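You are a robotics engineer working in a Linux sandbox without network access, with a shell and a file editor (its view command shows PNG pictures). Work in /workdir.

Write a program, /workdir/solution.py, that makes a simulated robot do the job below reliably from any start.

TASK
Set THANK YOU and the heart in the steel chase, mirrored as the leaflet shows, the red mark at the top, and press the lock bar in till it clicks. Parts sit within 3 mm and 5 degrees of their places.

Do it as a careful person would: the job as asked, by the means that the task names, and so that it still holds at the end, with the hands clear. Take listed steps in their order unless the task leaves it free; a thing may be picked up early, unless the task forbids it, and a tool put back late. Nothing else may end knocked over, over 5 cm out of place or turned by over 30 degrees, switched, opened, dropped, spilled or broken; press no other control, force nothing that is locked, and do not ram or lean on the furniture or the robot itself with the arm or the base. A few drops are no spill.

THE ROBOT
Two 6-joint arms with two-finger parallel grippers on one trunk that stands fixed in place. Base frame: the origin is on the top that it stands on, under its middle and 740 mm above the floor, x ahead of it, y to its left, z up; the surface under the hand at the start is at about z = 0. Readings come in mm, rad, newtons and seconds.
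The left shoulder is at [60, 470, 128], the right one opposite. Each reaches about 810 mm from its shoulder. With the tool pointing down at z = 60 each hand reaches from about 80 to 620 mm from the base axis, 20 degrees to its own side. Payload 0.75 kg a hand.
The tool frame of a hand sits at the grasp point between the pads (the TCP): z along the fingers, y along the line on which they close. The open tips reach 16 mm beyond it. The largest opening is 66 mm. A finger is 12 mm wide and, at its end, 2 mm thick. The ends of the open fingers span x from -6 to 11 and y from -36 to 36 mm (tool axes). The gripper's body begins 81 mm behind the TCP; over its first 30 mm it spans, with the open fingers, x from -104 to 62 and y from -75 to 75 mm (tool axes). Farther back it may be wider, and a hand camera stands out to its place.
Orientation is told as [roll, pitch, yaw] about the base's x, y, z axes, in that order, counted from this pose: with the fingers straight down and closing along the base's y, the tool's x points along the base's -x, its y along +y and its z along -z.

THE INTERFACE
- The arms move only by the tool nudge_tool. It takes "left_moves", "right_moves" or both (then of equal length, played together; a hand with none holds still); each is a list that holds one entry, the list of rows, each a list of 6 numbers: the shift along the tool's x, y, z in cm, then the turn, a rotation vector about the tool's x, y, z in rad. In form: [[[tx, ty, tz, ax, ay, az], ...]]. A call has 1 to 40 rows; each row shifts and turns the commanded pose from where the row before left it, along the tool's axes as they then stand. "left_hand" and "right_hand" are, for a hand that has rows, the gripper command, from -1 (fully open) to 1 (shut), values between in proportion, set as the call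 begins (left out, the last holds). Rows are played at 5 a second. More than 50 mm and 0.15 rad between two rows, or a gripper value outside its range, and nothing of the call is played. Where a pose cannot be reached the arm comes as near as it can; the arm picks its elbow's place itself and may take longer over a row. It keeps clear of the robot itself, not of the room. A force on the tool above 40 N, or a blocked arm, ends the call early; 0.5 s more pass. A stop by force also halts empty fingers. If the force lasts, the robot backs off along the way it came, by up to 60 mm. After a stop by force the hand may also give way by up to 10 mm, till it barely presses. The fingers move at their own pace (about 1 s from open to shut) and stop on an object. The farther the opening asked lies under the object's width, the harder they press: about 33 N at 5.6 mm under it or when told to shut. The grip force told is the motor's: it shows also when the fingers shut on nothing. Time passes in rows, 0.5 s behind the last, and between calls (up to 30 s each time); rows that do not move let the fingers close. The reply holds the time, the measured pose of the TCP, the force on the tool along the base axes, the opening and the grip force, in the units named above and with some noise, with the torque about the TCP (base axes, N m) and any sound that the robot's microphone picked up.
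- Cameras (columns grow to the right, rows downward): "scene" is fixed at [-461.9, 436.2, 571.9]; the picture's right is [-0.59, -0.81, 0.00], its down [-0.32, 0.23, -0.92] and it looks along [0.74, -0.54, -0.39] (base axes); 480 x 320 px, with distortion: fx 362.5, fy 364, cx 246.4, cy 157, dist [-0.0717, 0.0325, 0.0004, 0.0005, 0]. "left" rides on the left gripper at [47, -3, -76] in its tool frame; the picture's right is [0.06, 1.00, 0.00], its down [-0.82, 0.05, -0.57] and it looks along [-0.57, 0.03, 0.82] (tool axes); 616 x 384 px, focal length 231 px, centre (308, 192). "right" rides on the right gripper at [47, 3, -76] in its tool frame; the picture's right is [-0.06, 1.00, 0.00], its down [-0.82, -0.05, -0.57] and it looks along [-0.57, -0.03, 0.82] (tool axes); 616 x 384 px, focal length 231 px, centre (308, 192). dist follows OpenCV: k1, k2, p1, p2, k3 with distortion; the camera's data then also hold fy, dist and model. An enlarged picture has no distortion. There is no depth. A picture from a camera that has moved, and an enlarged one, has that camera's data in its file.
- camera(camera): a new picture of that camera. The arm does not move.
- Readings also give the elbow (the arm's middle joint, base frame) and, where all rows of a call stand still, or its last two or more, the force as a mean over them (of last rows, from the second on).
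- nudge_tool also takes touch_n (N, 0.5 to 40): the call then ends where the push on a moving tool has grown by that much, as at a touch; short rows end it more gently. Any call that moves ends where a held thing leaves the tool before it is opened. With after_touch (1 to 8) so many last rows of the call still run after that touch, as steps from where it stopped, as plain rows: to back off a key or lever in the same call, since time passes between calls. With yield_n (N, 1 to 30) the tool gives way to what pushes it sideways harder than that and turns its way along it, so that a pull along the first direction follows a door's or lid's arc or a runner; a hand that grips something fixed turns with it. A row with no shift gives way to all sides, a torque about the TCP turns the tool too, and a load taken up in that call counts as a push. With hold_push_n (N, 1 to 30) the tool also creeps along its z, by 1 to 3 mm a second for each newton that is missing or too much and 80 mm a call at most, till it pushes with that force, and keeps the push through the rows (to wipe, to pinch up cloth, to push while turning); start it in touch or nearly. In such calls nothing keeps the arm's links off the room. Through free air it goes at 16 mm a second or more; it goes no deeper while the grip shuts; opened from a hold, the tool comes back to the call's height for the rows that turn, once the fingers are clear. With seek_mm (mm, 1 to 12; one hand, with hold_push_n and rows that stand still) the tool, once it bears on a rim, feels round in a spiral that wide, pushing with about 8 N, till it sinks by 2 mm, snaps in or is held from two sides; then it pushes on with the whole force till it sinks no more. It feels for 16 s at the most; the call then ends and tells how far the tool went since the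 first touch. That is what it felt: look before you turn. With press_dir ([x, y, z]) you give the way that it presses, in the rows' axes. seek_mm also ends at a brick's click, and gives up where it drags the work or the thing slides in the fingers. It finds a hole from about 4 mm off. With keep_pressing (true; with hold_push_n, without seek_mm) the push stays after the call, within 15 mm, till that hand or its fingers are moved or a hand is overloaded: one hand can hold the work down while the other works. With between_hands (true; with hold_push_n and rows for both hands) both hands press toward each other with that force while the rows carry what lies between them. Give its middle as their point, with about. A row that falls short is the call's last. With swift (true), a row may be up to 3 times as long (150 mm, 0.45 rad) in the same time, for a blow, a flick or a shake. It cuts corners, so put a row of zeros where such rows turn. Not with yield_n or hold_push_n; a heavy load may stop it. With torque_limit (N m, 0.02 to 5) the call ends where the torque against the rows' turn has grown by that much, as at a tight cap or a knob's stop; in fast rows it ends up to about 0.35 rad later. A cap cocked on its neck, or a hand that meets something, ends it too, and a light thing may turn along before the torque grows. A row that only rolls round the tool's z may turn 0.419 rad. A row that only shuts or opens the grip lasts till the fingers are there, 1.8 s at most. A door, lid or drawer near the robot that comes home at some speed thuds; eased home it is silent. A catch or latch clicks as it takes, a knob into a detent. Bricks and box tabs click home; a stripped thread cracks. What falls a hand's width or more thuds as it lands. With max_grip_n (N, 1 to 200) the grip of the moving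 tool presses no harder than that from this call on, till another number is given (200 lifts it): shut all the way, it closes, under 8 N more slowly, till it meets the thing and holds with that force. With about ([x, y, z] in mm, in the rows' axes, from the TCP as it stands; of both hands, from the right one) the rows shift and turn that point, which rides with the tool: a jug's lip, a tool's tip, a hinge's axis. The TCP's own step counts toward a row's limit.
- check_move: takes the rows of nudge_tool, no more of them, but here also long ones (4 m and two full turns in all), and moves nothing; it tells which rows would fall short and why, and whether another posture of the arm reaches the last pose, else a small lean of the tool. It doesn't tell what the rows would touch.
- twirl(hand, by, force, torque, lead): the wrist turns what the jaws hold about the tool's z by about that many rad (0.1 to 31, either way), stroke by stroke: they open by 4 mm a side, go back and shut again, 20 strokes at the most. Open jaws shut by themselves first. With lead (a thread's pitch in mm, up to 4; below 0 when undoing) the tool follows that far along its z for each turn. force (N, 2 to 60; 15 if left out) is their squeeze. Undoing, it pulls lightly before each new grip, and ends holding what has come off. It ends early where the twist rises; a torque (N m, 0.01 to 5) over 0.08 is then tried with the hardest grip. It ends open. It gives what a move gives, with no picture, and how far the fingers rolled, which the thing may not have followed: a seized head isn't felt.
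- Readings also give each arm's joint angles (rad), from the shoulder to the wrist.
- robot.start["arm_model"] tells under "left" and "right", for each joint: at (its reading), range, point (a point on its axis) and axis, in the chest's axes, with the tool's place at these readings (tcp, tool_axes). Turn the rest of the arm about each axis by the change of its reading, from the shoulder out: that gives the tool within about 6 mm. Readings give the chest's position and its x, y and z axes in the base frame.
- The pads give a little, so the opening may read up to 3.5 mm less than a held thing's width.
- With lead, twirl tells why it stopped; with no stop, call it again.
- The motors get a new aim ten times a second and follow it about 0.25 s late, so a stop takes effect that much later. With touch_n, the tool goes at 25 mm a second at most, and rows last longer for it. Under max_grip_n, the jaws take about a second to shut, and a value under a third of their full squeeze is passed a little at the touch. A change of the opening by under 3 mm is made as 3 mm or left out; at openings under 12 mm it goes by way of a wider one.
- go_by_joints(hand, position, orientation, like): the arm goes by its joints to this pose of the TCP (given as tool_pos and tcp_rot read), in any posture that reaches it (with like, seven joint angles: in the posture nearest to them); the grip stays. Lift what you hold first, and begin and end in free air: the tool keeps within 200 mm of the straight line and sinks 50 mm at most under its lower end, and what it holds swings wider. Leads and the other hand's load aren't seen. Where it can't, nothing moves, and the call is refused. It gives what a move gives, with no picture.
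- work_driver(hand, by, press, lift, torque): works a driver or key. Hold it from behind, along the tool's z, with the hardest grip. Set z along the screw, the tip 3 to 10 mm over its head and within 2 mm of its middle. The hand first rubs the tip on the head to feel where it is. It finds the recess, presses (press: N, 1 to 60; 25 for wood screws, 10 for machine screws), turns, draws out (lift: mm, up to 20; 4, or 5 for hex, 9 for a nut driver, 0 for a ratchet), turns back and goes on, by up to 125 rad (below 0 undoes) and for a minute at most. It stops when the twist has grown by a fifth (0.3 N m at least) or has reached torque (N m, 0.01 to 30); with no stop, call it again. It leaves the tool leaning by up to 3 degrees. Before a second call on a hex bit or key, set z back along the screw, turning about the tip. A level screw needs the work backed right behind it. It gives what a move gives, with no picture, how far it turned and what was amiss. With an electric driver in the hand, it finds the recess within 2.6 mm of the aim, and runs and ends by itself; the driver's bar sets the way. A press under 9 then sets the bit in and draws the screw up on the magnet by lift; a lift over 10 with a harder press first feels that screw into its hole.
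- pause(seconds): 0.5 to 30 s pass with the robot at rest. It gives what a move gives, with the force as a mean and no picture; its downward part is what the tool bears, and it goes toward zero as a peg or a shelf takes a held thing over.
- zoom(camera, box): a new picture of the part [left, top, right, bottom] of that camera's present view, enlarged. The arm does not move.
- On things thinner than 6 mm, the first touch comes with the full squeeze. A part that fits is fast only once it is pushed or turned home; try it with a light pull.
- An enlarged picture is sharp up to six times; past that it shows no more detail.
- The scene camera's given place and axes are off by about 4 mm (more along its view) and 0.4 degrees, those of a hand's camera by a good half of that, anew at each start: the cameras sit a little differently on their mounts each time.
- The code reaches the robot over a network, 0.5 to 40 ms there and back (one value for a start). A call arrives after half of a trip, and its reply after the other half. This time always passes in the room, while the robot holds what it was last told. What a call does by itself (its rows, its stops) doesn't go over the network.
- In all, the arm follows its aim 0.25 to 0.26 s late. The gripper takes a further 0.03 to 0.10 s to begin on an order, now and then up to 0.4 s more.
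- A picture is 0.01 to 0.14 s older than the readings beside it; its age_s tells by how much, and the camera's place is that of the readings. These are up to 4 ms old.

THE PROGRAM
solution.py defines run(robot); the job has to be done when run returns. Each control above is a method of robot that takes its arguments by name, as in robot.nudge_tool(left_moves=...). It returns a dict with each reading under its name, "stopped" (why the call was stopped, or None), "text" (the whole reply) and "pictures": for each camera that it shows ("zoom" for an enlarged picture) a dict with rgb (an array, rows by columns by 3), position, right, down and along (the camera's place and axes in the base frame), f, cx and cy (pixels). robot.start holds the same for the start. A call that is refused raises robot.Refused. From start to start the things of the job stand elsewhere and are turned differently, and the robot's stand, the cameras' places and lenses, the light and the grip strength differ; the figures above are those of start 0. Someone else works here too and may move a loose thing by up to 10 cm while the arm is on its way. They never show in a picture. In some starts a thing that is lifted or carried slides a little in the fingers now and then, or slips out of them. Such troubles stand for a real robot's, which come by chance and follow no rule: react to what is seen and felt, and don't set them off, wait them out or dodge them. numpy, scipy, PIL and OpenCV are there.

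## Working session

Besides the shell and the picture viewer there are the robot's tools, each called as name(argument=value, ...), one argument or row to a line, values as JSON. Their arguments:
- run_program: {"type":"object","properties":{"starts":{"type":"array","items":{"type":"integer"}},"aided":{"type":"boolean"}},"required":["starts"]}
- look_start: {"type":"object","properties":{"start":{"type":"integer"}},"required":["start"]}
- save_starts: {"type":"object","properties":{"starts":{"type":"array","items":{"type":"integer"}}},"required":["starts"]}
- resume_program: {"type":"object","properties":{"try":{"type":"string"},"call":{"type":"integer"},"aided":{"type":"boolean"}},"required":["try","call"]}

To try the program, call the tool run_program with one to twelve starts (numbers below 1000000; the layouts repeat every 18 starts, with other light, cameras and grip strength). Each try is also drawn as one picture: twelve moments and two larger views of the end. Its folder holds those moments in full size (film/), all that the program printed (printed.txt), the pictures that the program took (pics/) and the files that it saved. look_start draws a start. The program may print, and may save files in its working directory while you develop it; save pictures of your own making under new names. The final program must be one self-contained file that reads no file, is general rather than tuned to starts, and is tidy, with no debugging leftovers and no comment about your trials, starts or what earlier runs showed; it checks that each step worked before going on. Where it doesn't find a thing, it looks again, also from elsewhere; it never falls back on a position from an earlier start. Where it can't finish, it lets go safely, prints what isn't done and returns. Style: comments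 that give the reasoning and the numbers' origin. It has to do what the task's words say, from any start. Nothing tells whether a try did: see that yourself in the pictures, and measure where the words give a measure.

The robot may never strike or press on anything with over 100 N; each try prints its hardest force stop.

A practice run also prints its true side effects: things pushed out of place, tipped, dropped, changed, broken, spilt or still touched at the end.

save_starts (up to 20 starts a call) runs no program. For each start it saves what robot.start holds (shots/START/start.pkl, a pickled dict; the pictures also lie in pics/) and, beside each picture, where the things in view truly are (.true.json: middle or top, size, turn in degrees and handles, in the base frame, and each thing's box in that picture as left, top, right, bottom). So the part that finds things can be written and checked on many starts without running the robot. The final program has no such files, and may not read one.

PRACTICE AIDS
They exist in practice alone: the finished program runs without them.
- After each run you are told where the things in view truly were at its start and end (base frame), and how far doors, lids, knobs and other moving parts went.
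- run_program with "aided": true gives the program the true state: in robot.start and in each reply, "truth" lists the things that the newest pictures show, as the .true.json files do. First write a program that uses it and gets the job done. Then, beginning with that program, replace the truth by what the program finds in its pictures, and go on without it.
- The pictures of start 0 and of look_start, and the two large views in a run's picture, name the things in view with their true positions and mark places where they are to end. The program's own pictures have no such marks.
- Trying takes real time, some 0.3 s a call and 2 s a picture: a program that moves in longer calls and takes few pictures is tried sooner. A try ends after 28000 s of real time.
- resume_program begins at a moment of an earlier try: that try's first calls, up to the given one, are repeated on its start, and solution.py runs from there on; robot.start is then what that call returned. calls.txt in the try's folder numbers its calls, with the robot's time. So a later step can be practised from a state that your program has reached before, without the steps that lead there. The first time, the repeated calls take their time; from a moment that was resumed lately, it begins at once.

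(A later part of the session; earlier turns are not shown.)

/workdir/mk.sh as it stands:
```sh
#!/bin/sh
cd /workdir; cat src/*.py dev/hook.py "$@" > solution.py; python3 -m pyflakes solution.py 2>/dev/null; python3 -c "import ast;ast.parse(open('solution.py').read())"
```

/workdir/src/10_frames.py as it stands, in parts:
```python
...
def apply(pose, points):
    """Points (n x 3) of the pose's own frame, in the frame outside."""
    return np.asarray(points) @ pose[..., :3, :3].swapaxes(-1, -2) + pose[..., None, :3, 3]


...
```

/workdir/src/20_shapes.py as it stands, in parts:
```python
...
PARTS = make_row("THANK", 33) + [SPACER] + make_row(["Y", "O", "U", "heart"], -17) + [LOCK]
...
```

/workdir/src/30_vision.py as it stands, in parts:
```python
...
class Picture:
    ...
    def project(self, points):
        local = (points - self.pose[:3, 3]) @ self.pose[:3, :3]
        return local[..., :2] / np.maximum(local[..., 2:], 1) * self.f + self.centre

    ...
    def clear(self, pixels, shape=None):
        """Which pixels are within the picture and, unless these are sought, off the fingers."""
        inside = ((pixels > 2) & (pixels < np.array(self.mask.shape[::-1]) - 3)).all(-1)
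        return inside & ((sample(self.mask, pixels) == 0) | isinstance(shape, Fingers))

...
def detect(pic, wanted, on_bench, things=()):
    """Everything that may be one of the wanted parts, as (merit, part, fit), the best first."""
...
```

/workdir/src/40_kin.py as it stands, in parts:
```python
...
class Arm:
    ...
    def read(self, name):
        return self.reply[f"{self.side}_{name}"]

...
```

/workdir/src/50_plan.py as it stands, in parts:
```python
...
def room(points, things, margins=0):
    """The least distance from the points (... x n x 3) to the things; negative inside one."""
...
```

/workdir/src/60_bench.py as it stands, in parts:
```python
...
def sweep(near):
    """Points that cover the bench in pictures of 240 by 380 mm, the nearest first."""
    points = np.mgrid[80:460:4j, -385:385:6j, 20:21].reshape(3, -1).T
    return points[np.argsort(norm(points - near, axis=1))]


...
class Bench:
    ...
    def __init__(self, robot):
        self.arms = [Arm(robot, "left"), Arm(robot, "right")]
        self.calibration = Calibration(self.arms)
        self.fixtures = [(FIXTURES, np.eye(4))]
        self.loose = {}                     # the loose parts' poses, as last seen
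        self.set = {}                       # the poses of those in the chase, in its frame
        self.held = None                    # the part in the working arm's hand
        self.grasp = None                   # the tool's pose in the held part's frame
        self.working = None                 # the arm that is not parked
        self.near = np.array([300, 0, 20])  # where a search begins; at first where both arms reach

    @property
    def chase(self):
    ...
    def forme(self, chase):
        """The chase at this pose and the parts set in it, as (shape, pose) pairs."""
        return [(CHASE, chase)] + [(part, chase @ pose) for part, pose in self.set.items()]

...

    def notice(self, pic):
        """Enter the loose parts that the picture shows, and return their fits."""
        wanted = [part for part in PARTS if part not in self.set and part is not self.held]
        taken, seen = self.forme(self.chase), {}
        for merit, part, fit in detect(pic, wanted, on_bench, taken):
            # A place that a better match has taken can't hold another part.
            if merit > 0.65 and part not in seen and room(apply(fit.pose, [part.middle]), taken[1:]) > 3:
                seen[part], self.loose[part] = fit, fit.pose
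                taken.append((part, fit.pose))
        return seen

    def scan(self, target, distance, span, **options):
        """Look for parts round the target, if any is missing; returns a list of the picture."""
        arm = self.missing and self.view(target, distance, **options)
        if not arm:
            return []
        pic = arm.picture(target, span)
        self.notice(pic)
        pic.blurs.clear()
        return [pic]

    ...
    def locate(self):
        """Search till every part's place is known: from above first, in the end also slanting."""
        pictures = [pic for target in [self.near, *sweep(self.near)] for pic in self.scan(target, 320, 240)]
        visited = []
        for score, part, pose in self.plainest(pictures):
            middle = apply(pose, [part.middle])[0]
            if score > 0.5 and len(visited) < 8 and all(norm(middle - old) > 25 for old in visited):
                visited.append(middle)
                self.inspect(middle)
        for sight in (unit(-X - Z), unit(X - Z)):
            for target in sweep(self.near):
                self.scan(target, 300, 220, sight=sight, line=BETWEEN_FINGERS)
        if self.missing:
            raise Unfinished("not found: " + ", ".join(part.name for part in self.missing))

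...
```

View /workdir/pics/a.png

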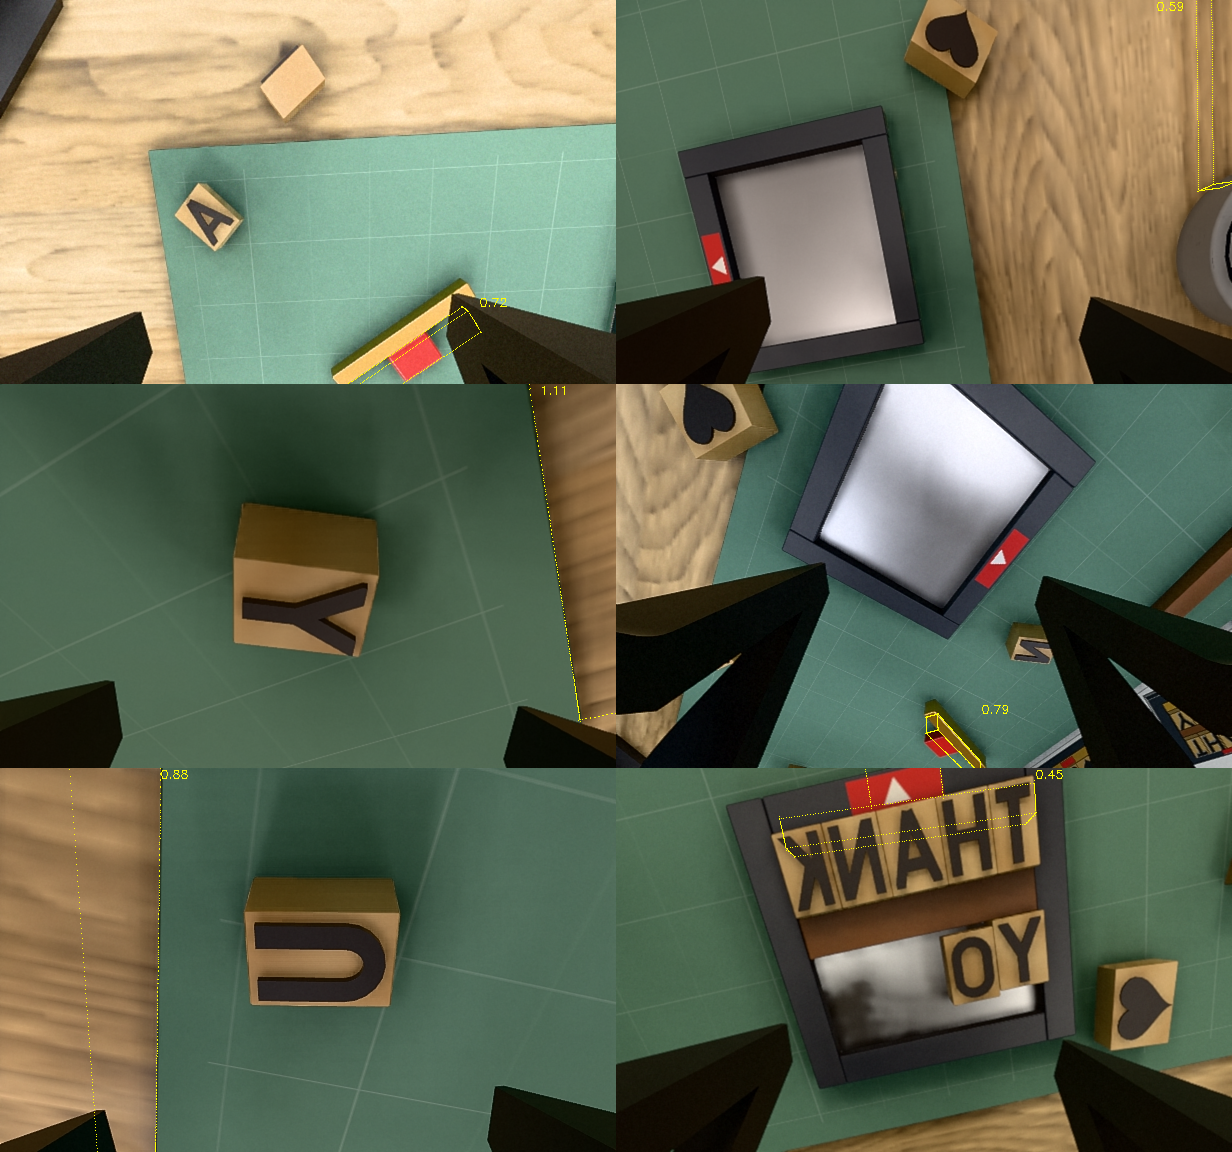

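```bash
cd /workdir; python3 - <<'E'
def sub(s,a,b,new):
    i=s.index(a);j=s.index(b,i) if b else len(s)
    return s[:i]+new+s[j:]
def rep(s,a,b):
    assert s.count(a)==1,(a,s.count(a));return s.replace(a,b)
p='src/60_bench.py';s=open(p).read()
s=sub(s,"    def notice(self","    def scan",'''    def notice(self, pic):
        """Enter the loose parts that the picture shows, and return their fits."""
        wanted = [part for part in PARTS if part not in self.set and part is not self.held]
        taken, seen = self.forme(self.chase), {}
        for merit, part, fit in detect(pic, wanted, on_bench, taken):
            middle = apply(fit.pose, [part.middle])
            if merit < 0.5 or part in seen or room(middle, taken[1:]) < 3:
                continue                    # a better match has taken that name or that place
            # Cut off by the frame, even the board's edge passes for a bar.
            if merit > 0.65 and pic.clear(pic.project(apply(fit.pose, part.edges[:, :3]))).mean() > 0.9:
                seen[part], self.loose[part] = fit, fit.pose
                taken.append((part, fit.pose))
            else:
                self.glimpses.append((part, middle[0]))
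        return seen

''')
s=rep(s,'''        self.near = np.array([300, 0, 20])  # where a search begins; at first where both arms reach
''','''        self.near = np.array([300, 0, 20])  # where a search begins; at first where both arms reach
        self.glimpses = []                  # (part, place) of what wasn't seen well enough
''')
s=rep(s,'''        pictures = [pic for target in [self.near, *sweep(self.near)] for pic in self.scan(target, 320, 240)]
        visited = []
''','''        self.glimpses, visited = [], []
        pictures = [pic for target in [self.near, *sweep(self.near)] for pic in self.scan(target, 320, 240)]
        for part, place in self.glimpses[:]:
            if part in self.missing:
                pictures += self.scan(place, 230, 170)
''')
open(p,'w').write(s)
E
./mk.sh
```

```text
(no output)
```

run_program(
  starts=[18,19,23,24,25,26],
  aided=true,
)

```text
start 18: the program ran to its end; ended at 1570 s after 917 calls; force stops 0; side effects: none; picture: runs/015_start18/film.png
truly, at the start (base frame, mm): letter h block middle [325.0, -214.0, 21.0], turned 38.0 degrees; letter a block middle [320.0, -376.0, 21.0], turned -26.0 degrees; letter n block middle [489.0, 164.0, 21.0], turned -165.0 degrees; letter k block middle [277.0, -178.0, 21.0], turned -9.0 degrees; letter o block middle [269.0, 127.0, 21.0], turned 78.0 degrees; heart block middle [118.0, 35.0, 12.0], turned 108.0 degrees; spacer bar middle [449.0, 52.0, 16.0], turned -45.0 degrees; lock bar middle [422.0, -225.0, 16.0], turned 16.0 degrees; steel chase middle [285.0, 0.0, 18.0], turned -90.0 degrees; wood type board middle [360.0, 0.0, 5.0], turned -90.0 degrees; wood type leaflet middle [637.0, 0.0, 133.0], turned -90.0 degrees
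truly, at the end (base frame, mm): letter t block middle [320.0, -44.0, 27.0], turned -90.0 degrees; letter h block middle [319.0, -23.0, 27.0], turned -90.0 degrees; letter n block middle [314.0, 45.0, 27.0], turned 91.0 degrees; letter k block middle [240.0, -134.0, 21.0], turned 30.0 degrees; letter u block middle [227.0, -274.0, 21.0], turned -4.0 degrees; heart block middle [118.0, 35.0, 12.0], turned 108.0 degrees; spacer bar middle [449.0, 53.0, 16.0], turned -45.0 degrees; lock bar middle [422.0, -225.0, 16.0], turned 16.0 degrees; squishy toy middle [300.0, -741.0, 186.0]; coin dish middle [450.0, -760.0, 167.0], turned 0.0 degrees; steel chase middle [286.0, 2.0, 18.0], turned -90.0 degrees
Stopped: too many attempts
Not done: the K isn't seen at its place; the spacer isn't seen at its place; the Y isn't seen at its place; the O isn't seen at its place; the U isn't seen at its place; the heart isn't seen at its place; the lock bar is
{'calls': 917, 'pics': 159}

start 19: the program ran to its end; ended at 839 s after 360 calls; force stops 0; side effects: none; picture: runs/015_start19/film.png
truly, at the start (base frame, mm): letter t block middle [168.0, 209.0, 17.0], turned 90.0 degrees; letter h block middle [389.0, 187.0, 21.0], turned 160.0 degrees; letter a block middle [228.0, -368.0, 21.0], turned -166.0 degrees; letter n block middle [305.0, 104.0, 21.0], turned 132.0 degrees; letter k block middle [183.0, -139.0, 21.0], turned 55.0 degrees; letter y block middle [185.0, 277.0, 21.0], turned 46.0 degrees; letter o block middle [184.0, 82.0, 21.0], turned 6.0 degrees; letter u block middle [266.0, -173.0, 21.0], turned 8.0 degrees; heart block middle [188.0, -224.0, 21.0], turned -116.0 degrees; spacer bar middle [471.0, 87.0, 16.0], turned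 -88.0 degrees; lock bar middle [427.0, -127.0, 16.0], turned 60.0 degrees; steel chase middle [285.0, 0.0, 18.0], turned -90.0 degrees; wood type board middle [360.0, 0.0, 5.0], turned -90.0 degrees; wood type leaflet middle [637.0, 0.0, 133.0], turned -90.0 degrees; squishy toy middle [300.0, -741.0, 186.0]
truly, at the end (base frame, mm): letter t block middle [319.0, -47.0, 27.0], turned -90.0 degrees; letter h block middle [319.0, -27.0, 27.0], turned -90.0 degrees; letter a block middle [319.0, -3.0, 27.0], turned -90.0 degrees; letter n block middle [319.0, 21.0, 27.0], turned 90.0 degrees; letter k block middle [319.0, 43.0, 27.0], turned -90.0 degrees; letter y block middle [269.0, -45.0, 27.0], turned -90.0 degrees; letter o block middle [269.0, -21.0, 27.0], turned -90.0 degrees; letter u block middle [269.0, 1.0, 27.0], turned -90.0 degrees; heart block middle [269.0, 32.0, 27.0], turned -90.0 degrees; spacer bar middle [294.0, -1.0, 22.0], turned -90.0 degrees; lock bar middle [244.0, -1.0, 34.0], turned 90.0 degrees; squishy toy middle [300.0, -741.0, 186.0]; coin dish middle [450.0, -760.0, 167.0], turned 0.0 degrees; steel chase middle [285.0, -1.0, 18.0], turned -90.0 degrees
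#65 take None 46.0 last fit 0.07 [ 3.1 -0.3  1.   0.   1.1  0.4]
#67 close T False False TRUE [121.0, 240.0, 12.0] y73 t0
#186 take None 31.8 last fit 1.00 [ 0.1 -0.4  1.4  0.4 -0.2 -0.1]
#354 press {'hold_push_n': 12} [242.4   1.3  70.5] [1.0, 1.5, 14.4] None False
#355 press {'hold_push_n': 20} [242.5   0.8  70.4] [-0.6, 2.5, 22.0] None False
   [356 nudge_tool] ['heard: snap']
#356 press {'hold_push_n': 30} [242.1   0.3  69.6] [-2.2, 8.2, 32.7] None True
The type is set and the lock bar has clicked.
{'calls': 360, 'pics': 81}

start 23: the program ran to its end; ended at 990 s after 426 calls; force stops 0; side effects: none; picture: runs/015_start23/film.png
truly, at the start (base frame, mm): letter t block middle [128.0, 92.0, 12.0], turned -19.0 degrees; letter h block middle [415.0, -57.0, 21.0], turned -154.0 degrees; letter a block middle [268.0, -365.0, 21.0], turned -128.0 degrees; letter n block middle [320.0, -108.0, 21.0], turned 12.0 degrees; letter k block middle [197.0, -304.0, 21.0], turned 68.0 degrees; letter o block middle [184.0, -12.0, 21.0], turned -99.0 degrees; letter u block middle [105.0, -91.0, 12.0], turned -110.0 degrees; heart block middle [201.0, -211.0, 21.0], turned 110.0 degrees; spacer bar middle [493.0, 96.0, 16.0], turned -67.0 degrees; lock bar middle [482.0, -168.0, 16.0], turned -94.0 degrees; squishy toy middle [300.0, -741.0, 186.0]; coin dish middle [450.0, -760.0, 167.0], turned 0.0 degrees
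truly, at the end (base frame, mm): letter t block middle [319.0, -47.0, 27.0], turned -90.0 degrees; letter h block middle [319.0, -26.0, 27.0], turned -90.0 degrees; letter a block middle [319.0, -3.0, 27.0], turned -90.0 degrees; letter n block middle [319.0, 21.0, 27.0], turned 90.0 degrees; letter k block middle [319.0, 43.0, 27.0], turned -90.0 degrees; letter y block middle [269.0, -44.0, 27.0], turned -90.0 degrees; letter o block middle [269.0, -20.0, 27.0], turned -90.0 degrees; letter u block middle [269.0, 2.0, 27.0], turned -90.0 degrees; heart block middle [269.0, 34.0, 27.0], turned -90.0 degrees; spacer bar middle [294.0, 0.0, 22.0], turned -90.0 degrees; lock bar middle [244.0, -1.0, 34.0], turned -90.0 degrees; squishy toy middle [300.0, -741.0, 186.0]; coin dish middle [450.0, -760.0, 167.0], turned 0.0 degrees; steel chase middle [285.0, -1.0, 18.0], turned -90.0 degrees
   [422 nudge_tool] ['heard: snap']
#422 press {'hold_push_n': 12} [239.7  -2.9  69.9] [-0.5, -1.7, 16.8] None True
The type is set and the lock bar has clicked.
{'calls': 426, 'pics': 94}

start 24: the program ran to its end; ended at 804 s after 343 calls; force stops 0; side effects: none; picture: runs/015_start24/film.png
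truly, at the start (base frame, mm): letter h block middle [482.0, -155.0, 21.0], turned -151.0 degrees; letter a block middle [192.0, -156.0, 21.0], turned 19.0 degrees; letter n block middle [450.0, 49.0, 21.0], turned -151.0 degrees; letter k block middle [218.0, 180.0, 21.0], turned 113.0 degrees; letter y block middle [237.0, 350.0, 21.0], turned -46.0 degrees; letter o block middle [110.0, -7.0, 12.0], turned -172.0 degrees; letter u block middle [282.0, -84.0, 21.0], turned -6.0 degrees; heart block middle [221.0, -257.0, 21.0], turned 9.0 degrees; spacer bar middle [447.0, 198.0, 16.0], turned 51.0 degrees; lock bar middle [427.0, -60.0, 16.0], turned -163.0 degrees; steel chase middle [285.0, 50.0, 18.0], turned -90.0 degrees; wood type board middle [360.0, 50.0, 5.0], turned -90.0 degrees; wood type leaflet middle [637.0, 50.0, 133.0], turned -90.0 degrees
truly, at the end (base frame, mm): letter t block middle [319.0, 2.0, 27.0], turned -90.0 degrees; letter h block middle [319.0, 23.0, 27.0], turned -90.0 degrees; letter a block middle [319.0, 46.0, 27.0], turned -90.0 degrees; letter n block middle [319.0, 71.0, 27.0], turned 90.0 degrees; letter k block middle [319.0, 93.0, 27.0], turned -90.0 degrees; letter y block middle [269.0, 5.0, 27.0], turned -90.0 degrees; letter o block middle [269.0, 29.0, 27.0], turned 90.0 degrees; letter u block middle [269.0, 51.0, 27.0], turned -90.0 degrees; heart block middle [269.0, 82.0, 27.0], turned -90.0 degrees; spacer bar middle [294.0, 48.0, 22.0], turned -90.0 degrees; lock bar middle [244.0, 49.0, 34.0], turned 90.0 degrees; squishy toy middle [300.0, -691.0, 186.0]; coin dish middle [450.0, -710.0, 167.0], turned 0.0 degrees; steel chase middle [286.0, 49.0, 18.0], turned -90.0 degrees; wood type board middle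 [360.0, 50.0, 5.0], turned -90.0 degrees
#235 held 0.91/273 tip [-0.6  0.3 15.4] lean 10.1 cl [0.01, -1.0, 0.02] moved [ 0.1 -2.3  1.4 -4.9 -0.8 -0.9] SLID
#337 press {'hold_push_n': 12} [247.   51.6  71.6] [-0.7, 1.1, 14.7] None False
#338 press {'hold_push_n': 20} [247.1  51.2  71.6] [-1.7, 3.7, 22.2] None False
   [339 nudge_tool] ['heard: snap']
#339 press {'hold_push_n': 30} [246.6  51.   70.9] [-3.5, 8.0, 32.7] None True
The type is set and the lock bar has clicked.
{'calls': 343, 'pics': 78}

start 25: the program ran to its end; ended at 886 s after 384 calls; force stops 0; side effects: none; picture: runs/015_start25/film.png
truly, at the start (base frame, mm): letter t block middle [314.0, 322.0, 21.0], turned 123.0 degrees; letter h block middle [467.0, -72.0, 21.0], turned -128.0 degrees; letter a block middle [291.0, -247.0, 21.0], turned -14.0 degrees; letter n block middle [349.0, 116.0, 21.0], turned 146.0 degrees; letter k block middle [128.0, -111.0, 12.0], turned 154.0 degrees; letter y block middle [195.0, 0.0, 21.0], turned 0.0 degrees; letter o block middle [266.0, 141.0, 21.0], turned -84.0 degrees; letter u block middle [203.0, -294.0, 21.0], turned 143.0 degrees; heart block middle [249.0, -378.0, 21.0], turned -98.0 degrees; spacer bar middle [458.0, 43.0, 16.0], turned -4.0 degrees; lock bar middle [407.0, -134.0, 16.0], turned -17.0 degrees; steel chase middle [285.0, 0.0, 18.0], turned -90.0 degrees; wood type board middle [360.0, 0.0, 5.0], turned -90.0 degrees; wood type leaflet middle [637.0, 0.0, 133.0], turned -90.0 degrees
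truly, at the end (base frame, mm): letter t block middle [319.0, -48.0, 27.0], turned -90.0 degrees; letter h block middle [319.0, -27.0, 27.0], turned -90.0 degrees; letter a block middle [319.0, -4.0, 27.0], turned -90.0 degrees; letter n block middle [319.0, 20.0, 27.0], turned 90.0 degrees; letter k block middle [319.0, 43.0, 27.0], turned -90.0 degrees; letter y block middle [269.0, -45.0, 27.0], turned -90.0 degrees; letter o block middle [269.0, -21.0, 27.0], turned -90.0 degrees; letter u block middle [269.0, 1.0, 27.0], turned -90.0 degrees; heart block middle [269.0, 32.0, 27.0], turned -90.0 degrees; spacer bar middle [294.0, -1.0, 22.0], turned -90.0 degrees; lock bar middle [244.0, -1.0, 34.0], turned 90.0 degrees; coin dish middle [450.0, -760.0, 167.0], turned 0.0 degrees; steel chase middle [286.0, -1.0, 18.0], turned -90.0 degrees
#78 close H False False TRUE [402.0, -5.0, 21.0] y-126 t0
   [326 nudge_tool] ['stopped in row 4 (right hand): the held thing left the tool; the commanded pose is now the measured one']
#330 check 10 heart 0.91 [-0.1  0.8  0.4] MISSING ['lock bar']
#330 RECOVER None
#378 press {'hold_push_n': 12} [241.2   2.4  70.2] [0.4, 2.9, 13.8] None False
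#379 press {'hold_push_n': 20} [241.2   1.9  70.1] [-1.7, 4.2, 22.8] None False
   [380 nudge_tool] ['heard: snap']
#380 press {'hold_push_n': 30} [241.1   2.   69.3] [-1.9, 7.7, 32.4] None True
The type is set and the lock bar has clicked.
{'calls': 384, 'pics': 80}

start 26: the program ran to its end; ended at 870 s after 364 calls; force stops 0; side effects: none; picture: runs/015_start26/film.png
truly, at the start (base frame, mm): letter t block middle [246.0, 266.0, 21.0], turned 63.0 degrees; letter h block middle [330.0, -211.0, 21.0], turned -143.0 degrees; letter a block middle [263.0, -205.0, 21.0], turned 112.0 degrees; letter n block middle [448.0, -192.0, 21.0], turned -24.0 degrees; letter k block middle [110.0, -223.0, 12.0], turned -92.0 degrees; letter y block middle [198.0, 216.0, 21.0], turned -178.0 degrees; letter o block middle [109.0, -24.0, 12.0], turned 19.0 degrees; letter u block middle [229.0, -413.0, 21.0], turned -13.0 degrees; heart block middle [118.0, -120.0, 12.0], turned -120.0 degrees; spacer bar middle [458.0, 53.0, 16.0], turned -159.0 degrees; lock bar middle [447.0, -98.0, 16.0], turned 111.0 degrees; steel chase middle [285.0, -50.0, 18.0], turned -90.0 degrees; wood type board middle [360.0, -50.0, 5.0], turned -90.0 degrees; wood type leaflet middle [637.0, -50.0, 133.0], turned -90.0 degrees
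truly, at the end (base frame, mm): letter t block middle [319.0, -96.0, 27.0], turned -90.0 degrees; letter h block middle [319.0, -76.0, 27.0], turned -90.0 degrees; letter a block middle [319.0, -52.0, 27.0], turned -90.0 degrees; letter n block middle [319.0, -28.0, 27.0], turned 90.0 degrees; letter k block middle [319.0, -6.0, 27.0], turned -90.0 degrees; letter y block middle [269.0, -94.0, 27.0], turned -90.0 degrees; letter o block middle [269.0, -70.0, 27.0], turned -90.0 degrees; letter u block middle [269.0, -48.0, 27.0], turned -90.0 degrees; heart block middle [269.0, -16.0, 27.0], turned -90.0 degrees; spacer bar middle [294.0, -50.0, 22.0], turned 90.0 degrees; lock bar middle [244.0, -50.0, 34.0], turned -90.0 degrees; squishy toy middle [300.0, -791.0, 186.0]; steel chase middle [285.0, -50.0, 18.0], turned -90.0 degrees; wood type board middle [360.0, -50.0, 5.0], turned -90.0 degrees; coin dish middle [450.0, -810.0, 167.0], turned 0.0 degrees
#73 close T False False TRUE [233.0, 183.0, 21.0] y56 t0
#358 press {'hold_push_n': 12} [241.6 -50.7  71.5] [-0.9, -1.7, 15.7] None False
#359 press {'hold_push_n': 20} [241.8 -50.3  71.5] [-1.7, -3.6, 22.0] None False
   [360 nudge_tool] ['heard: snap']
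#360 press {'hold_push_n': 30} [241.5 -50.3  70.6] [-3.7, -10.2, 32.1] None True
The type is set and the lock bar has clicked.
{'calls': 364, 'pics': 84}
```

```bash
cd /workdir; grep -v ' cal .*True' runs/015_start18/trace.txt | cut -c1-200 | sed -n 1,70p
```

```text
#73 located O[266, 127, 17] t0 Y[217, 102, 16] t0 N[487, 163, 22] t0 K[275, -178, 16] t0 he[115, 35, 9] t3 sp[447, 51, 17] t0 U[225, -277, 14] t0 H[321, -213, 18] t0 lo[419, -223, 16] t94 T[224, 279, 
#73 plan T 2.1 left final tip [ 0.   0.  15.2] lean 7.5 cl [0.0, 1.0, 0.0]
#76 close T True [225.1 278.9  19.7] y-16.3 t0.5 TRUE [228.0, 280.0, 21.0] y-17 t0
#83 take ('T', 'tip [ 1.  -0.2 14.4] lean 7.7 cl [-0.0, 1.0, -0.0]') 30.7 last fit 0.99 [ 0.4 -0.   0.3 -0.  -0.3  0.2]
#85 held 0.85/187 tip [ 0.9 -0.4 13.6] lean 7.2 cl [0.01, 1.0, -0.01] moved [ 0.3 -0.2  0.8 -0.5 -0.3  0.4] 
#90 release T miss [-0.3  1.8  1.7 -0.1  0.1 -0. ] F [4.1, -6.0, 1.9]
#94 check 1 T 1.11 [ 1.   0.8 -0.1] 
#94 plan H 0.5 right final tip [ 0.   0.  15.2] lean 7.5 cl [0.0, 1.0, 0.0]
#97 close H True [ 322.5 -214.6   20.7] y38.2 t0.2 TRUE [325.0, -214.0, 21.0] y38 t0
#106 take ('H', 'tip [-0.8  1.  14.7] lean 7.7 cl [-0.0, 1.0, 0.01]') 30.7 last fit 1.00 [-0.   0.4 -0.7  0.1  0.   0.3]
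#108 held 0.88/261 tip [-1.2  0.1 14.1] lean 8.0 cl [0.0, 1.0, -0.0] moved [ 1.  -0.4  0.7 -0.3 -0.3  0.1] 
#112 release H miss [-2.4  1.6  1.5  0.1  0.3  0.2] F [-1.2, 0.1, 2.5]
#116 check 2 H 0.96 [ 1.  1. -0.] 
#116 plan A 0.2 right final tip [ 0.   0.  15.2] lean 7.5 cl [-0.0, -1.0, -0.0]
#119 close A True [ 318.5 -376.4   19.2] y-25.9 t0.6 TRUE [320.0, -376.0, 21.0] y-26 t0
#126 take ('A', 'tip [-0.3  1.3 14.7] lean 7.4 cl [0.01, -1.0, -0.0]') 30.7 last fit 0.95 [ 0.2  0.1  0.1 -0.5  0.  -0.2]
#128 held 0.93/247 tip [ 1.3 -0.3 14.3] lean 7.6 cl [-0.0, -1.0, -0.01] moved [ 1.4  1.5  0.4 -0.3  0.5  0.4] 
#133 release A miss [-1.7  2.5  1.1  0.4  0.1 -0.2] F [2.9, 4.3, 9.5]
#137 check 3 A 1.05 [ 0.8  0.7 -0.1] 
#137 plan N 0.4 left final tip [ 0.   0.  15.2] lean 7.5 cl [-0.0, -1.0, -0.0]
#140 close N True [487.1 164.1  22.2] y-164.8 t0.6 TRUE [489.0, 164.0, 21.0] y-165 t0
#147 take ('N', 'tip [ 0.2 -0.3 15.3] lean 7.4 cl [0.01, -1.0, -0.0]') 30.7 last fit 0.95 [ 0.3 -0.   0.1 -0.3 -0.3 -0. ]
#149 held 0.89/268 tip [ 0.7  0.4 15.8] lean 7.6 cl [0.0, -1.0, -0.01] moved [ 0.7 -0.5 -0.5  0.1 -0.2  0.2] 
#153 release N miss [-0.2  0.6  1.   0.2  0.2 -0.1] F [-0.5, 0.0, 8.3]
#157 check 4 N 0.92 [0.6 0.9 0.1] 
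#157 plan K 1.1 right final tip [ 0.   0.  15.8] lean 15.0 cl [0.0, 1.0, 0.0]
#160 close K True [ 274.4 -177.6   19.7] y-8.7 t1.1 TRUE [277.0, -178.0, 21.0] y-9 t0
#167 take ('K', 'tip [ 0.8  1.6 14.9] lean 14.9 cl [0.0, 1.0, 0.01]') 30.7 last fit 0.95 [ 0.9 -0.3 -0.2 -0.2 -1.7  0.2]
#171 held 0.95/252 tip [ 0.9  0.4 14.8] lean 13.6 cl [-0.0, 1.0, 0.02] moved [ 1.   0.4  0.1  1.3  0.8 -0.1] 
#180 held 0.90/252 tip [ 1.   0.3 15. ] lean 12.5 cl [-0.0, 1.0, 0.02] moved [ 0.   0.4 -0.2  1.1 -0.  -0.1] 
#185 held 0.94/252 tip [ 0.9  0.3 15. ] lean 13.3 cl [0.0, 1.0, 0.02] moved [ 0.  -0.3  0.  -0.8 -0.1  0.2] 
#192 held 0.91/252 tip [ 1.1  0.4 15.2] lean 11.5 cl [-0.0, 1.0, 0.02] moved [-0.1  0.6 -0.1  1.8  0.3 -0.1] 
#197 held 0.95/252 tip [ 0.9  0.3 14.8] lean 13.5 cl [0.0, 1.0, 0.02] moved [ 0.2 -0.6  0.3 -2.  -0.4  0.1] 
#203 held 0.93/252 tip [ 0.9  0.3 14.8] lean 13.6 cl [0.0, 1.0, 0.02] moved [ 0.  -0.   0.1 -0.1 -0.   0. ] 
#213 held 0.94/252 tip [ 0.9  0.3 14.7] lean 13.7 cl [0.0, 1.0, 0.02] moved [-0.  -0.   0.  -0.1  0.1 -0.1] 
#220 held 0.89/252 tip [ 1.1  0.4 15.1] lean 11.7 cl [-0.0, 1.0, 0.02] moved [-0.1  0.7 -0.3  2.1  0.4 -0.1] 
#225 held 0.93/252 tip [ 0.9  0.3 14.7] lean 13.8 cl [-0.0, 1.0, 0.02] moved [ 0.2 -0.7  0.3 -2.2 -0.5  0.1] 
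#233 held 0.93/252 tip [ 0.9  0.4 14.8] lean 13.6 cl [-0.0, 1.0, 0.02] moved [-0.   0.1 -0.   0.2  0.1 -0. ] 
#240 held 0.95/252 tip [ 1.   0.3 14.8] lean 13.1 cl [0.0, 1.0, 0.02] moved [ 0.   0.2 -0.   0.5 -0.1  0. ] 
#247 held 0.93/252 tip [ 1.   0.4 14.9] lean 13.0 cl [-0.0, 1.0, 0.02] moved [-0.1  0.  -0.1  0.2  0.1 -0.1] 
#255 held 0.93/252 tip [ 0.9  0.4 14.9] lean 13.6 cl [-0.0, 1.0, 0.02] moved [ 0.  -0.2 -0.  -0.6 -0.   0. ] 
#262 held 0.93/252 tip [ 1.   0.3 14.8] lean 12.9 cl [0.0, 1.0, 0.02] moved [ 0.   0.3  0.1  0.6 -0.1  0.1] 
#268 held 0.93/252 tip [ 1.   0.3 14.8] lean 13.2 cl [-0.0, 1.0, 0.02] moved [-0.  -0.1  0.  -0.2  0.  -0. ] 
#276 held 0.95/252 tip [ 0.9  0.4 14.8] lean 13.6 cl [-0.0, 1.0, 0.02] moved [-0.  -0.2 -0.1 -0.4  0.  -0. ] 
#283 held 0.94/250 tip [ 0.9  0.3 14.7] lean 13.7 cl [0.0, 1.0, 0.02] moved [ 0.1 -0.   0.1 -0.1 -0.1  0.1] 
#290 held 0.95/252 tip [ 0.9  0.3 14.7] lean 13.8 cl [-0.0, 1.0, 0.01] moved [-0.  -0.   0.1 -0.1 -0.  -0.1] 
#295 held 0.94/252 tip [ 0.9  0.3 14.6] lean 13.9 cl [-0.0, 1.0, 0.01] moved [ 0.   0.   0.1 -0.  -0.  -0. ] 
#303 held 0.92/252 tip [ 0.9  0.3 14.6] lean 14.0 cl [-0.0, 1.0, 0.01] moved [ 0.1 -0.1  0.  -0.2 -0.4  0. ] 
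#309 held 0.94/252 tip [ 0.9  0.4 14.5] lean 13.9 cl [-0.0, 1.0, 0.01] moved [-0.1  0.1  0.1  0.1  0.1 -0.1] 
#317 held 0.94/252 tip [ 0.9  0.3 14.8] lean 14.1 cl [0.0, 1.0, 0.01] moved [ 0.  -0.1 -0.2 -0.2  0.1  0.2] 
#322 held 0.91/252 tip [ 0.9  0.4 14.5] lean 14.2 cl [-0.0, 1.0, 0.01] moved [-0.1  0.1  0.3 -0.   0.1 -0.2] 
#329 held 0.94/252 tip [ 0.9  0.4 14.7] lean 14.2 cl [-0.0, 1.0, 0.02] moved [ 0.  -0.1 -0.3 -0.1  0.1  0.2] 
#334 held 0.92/252 tip [ 0.9  0.3 14.6] lean 14.2 cl [-0.0, 1.0, 0.02] moved [-0.   0.   0.1  0.   0.   0. ] 
#340 held 0.90/252 tip [ 0.9  0.4 14.6] lean 14.1 cl [-0.0, 1.0, 0.02] moved [-0.   0.1  0.1  0.1  0.1 -0. ] 
#346 held 0.91/252 tip [ 0.9  0.4 14.5] lean 14.3 cl [-0.0, 1.0, 0.02] moved [-0.  -0.1  0.  -0.2 -0.  -0.1] 
#353 held 0.92/250 tip [ 0.9  0.4 14.4] lean 14.7 cl [-0.0, 1.0, 0.02] moved [ 0.  -0.1  0.1 -0.4  0.   0.1] 
#360 held 0.91/250 tip [ 0.9  0.4 14.5] lean 14.3 cl [0.0, 1.0, 0.02] moved [-0.   0.1 -0.   0.4  0.1  0. ] 
#366 held 0.90/250 tip [ 0.9  0.4 14.5] lean 14.0 cl [-0.0, 1.0, 0.02] moved [-0.1  0.1 -0.   0.3  0.2 -0.1] 
#371 held 0.88/250 tip [ 0.9  0.4 14.2] lean 14.9 cl [0.0, 1.0, 0.02] moved [ 0.  -0.3  0.3 -0.9 -0.1  0.1] 
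#379 held 0.90/250 tip [ 0.9  0.4 14.2] lean 14.8 cl [-0.0, 1.0, 0.02] moved [-0.   0.  -0.   0.1 -0.  -0.1] 
#384 held 0.86/250 tip [ 0.8  0.4 14.4] lean 15.0 cl [0.0, 1.0, 0.02] moved [ 0.  -0.1 -0.1 -0.2 -0.   0.1] 
#389 held 0.87/250 tip [ 0.9  0.4 14.2] lean 15.0 cl [0.0, 1.0, 0.02] moved [-0.   0.   0.1 -0.   0.  -0.1] 
#395 held 0.89/250 tip [ 0.9  0.4 14.2] lean 15.1 cl [-0.0, 1.0, 0.02] moved [ 0.  -0.   0.1 -0.1 -0.  -0.1] 
#402 held 0.85/250 tip [ 0.9  0.4 14.1] lean 15.2 cl [0.0, 1.0, 0.02] moved [-0.  -0.   0.  -0.1  0.1  0.1] 
#408 held 0.87/250 tip [ 0.8  0.4 14.1] lean 15.3 cl [-0.0, 1.0, 0.02] moved [-0.  -0.  -0.  -0.1  0.  -0.1] 
#415 held 0.88/255 tip [ 0.9  0.4 14.1] lean 15.3 cl [0.0, 1.0, 0.02] moved [ 0.   0.   0.   0.  -0.1  0.1] 
#420 held 0.87/255 tip [ 0.8  0.4 13.9] lean 15.7 cl [-0.0, 1.0, 0.02] moved [-0.  -0.1  0.1 -0.4  0.  -0.1] 
#427 held 0.83/255 tip [ 0.8  0.4 14. ] lean 15.6 cl [0.0, 1.0, 0.02] moved [ 0.1  0.  -0.   0.  -0.1  0.1] 
#433 held 0.86/255 tip [ 0.8  0.4 13.8] lean 15.9 cl [0.0, 1.0, 0.02] moved [-0.  -0.1  0.2 -0.2 -0.1 -0.1] 
#440 held 0.87/250 tip [ 0.8  0.3 13.9] lean 16.2 cl [0.0, 1.0, 0.02] moved [ 0.1 -0.1 -0.1 -0.3 -0.2 -0. ] 
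```

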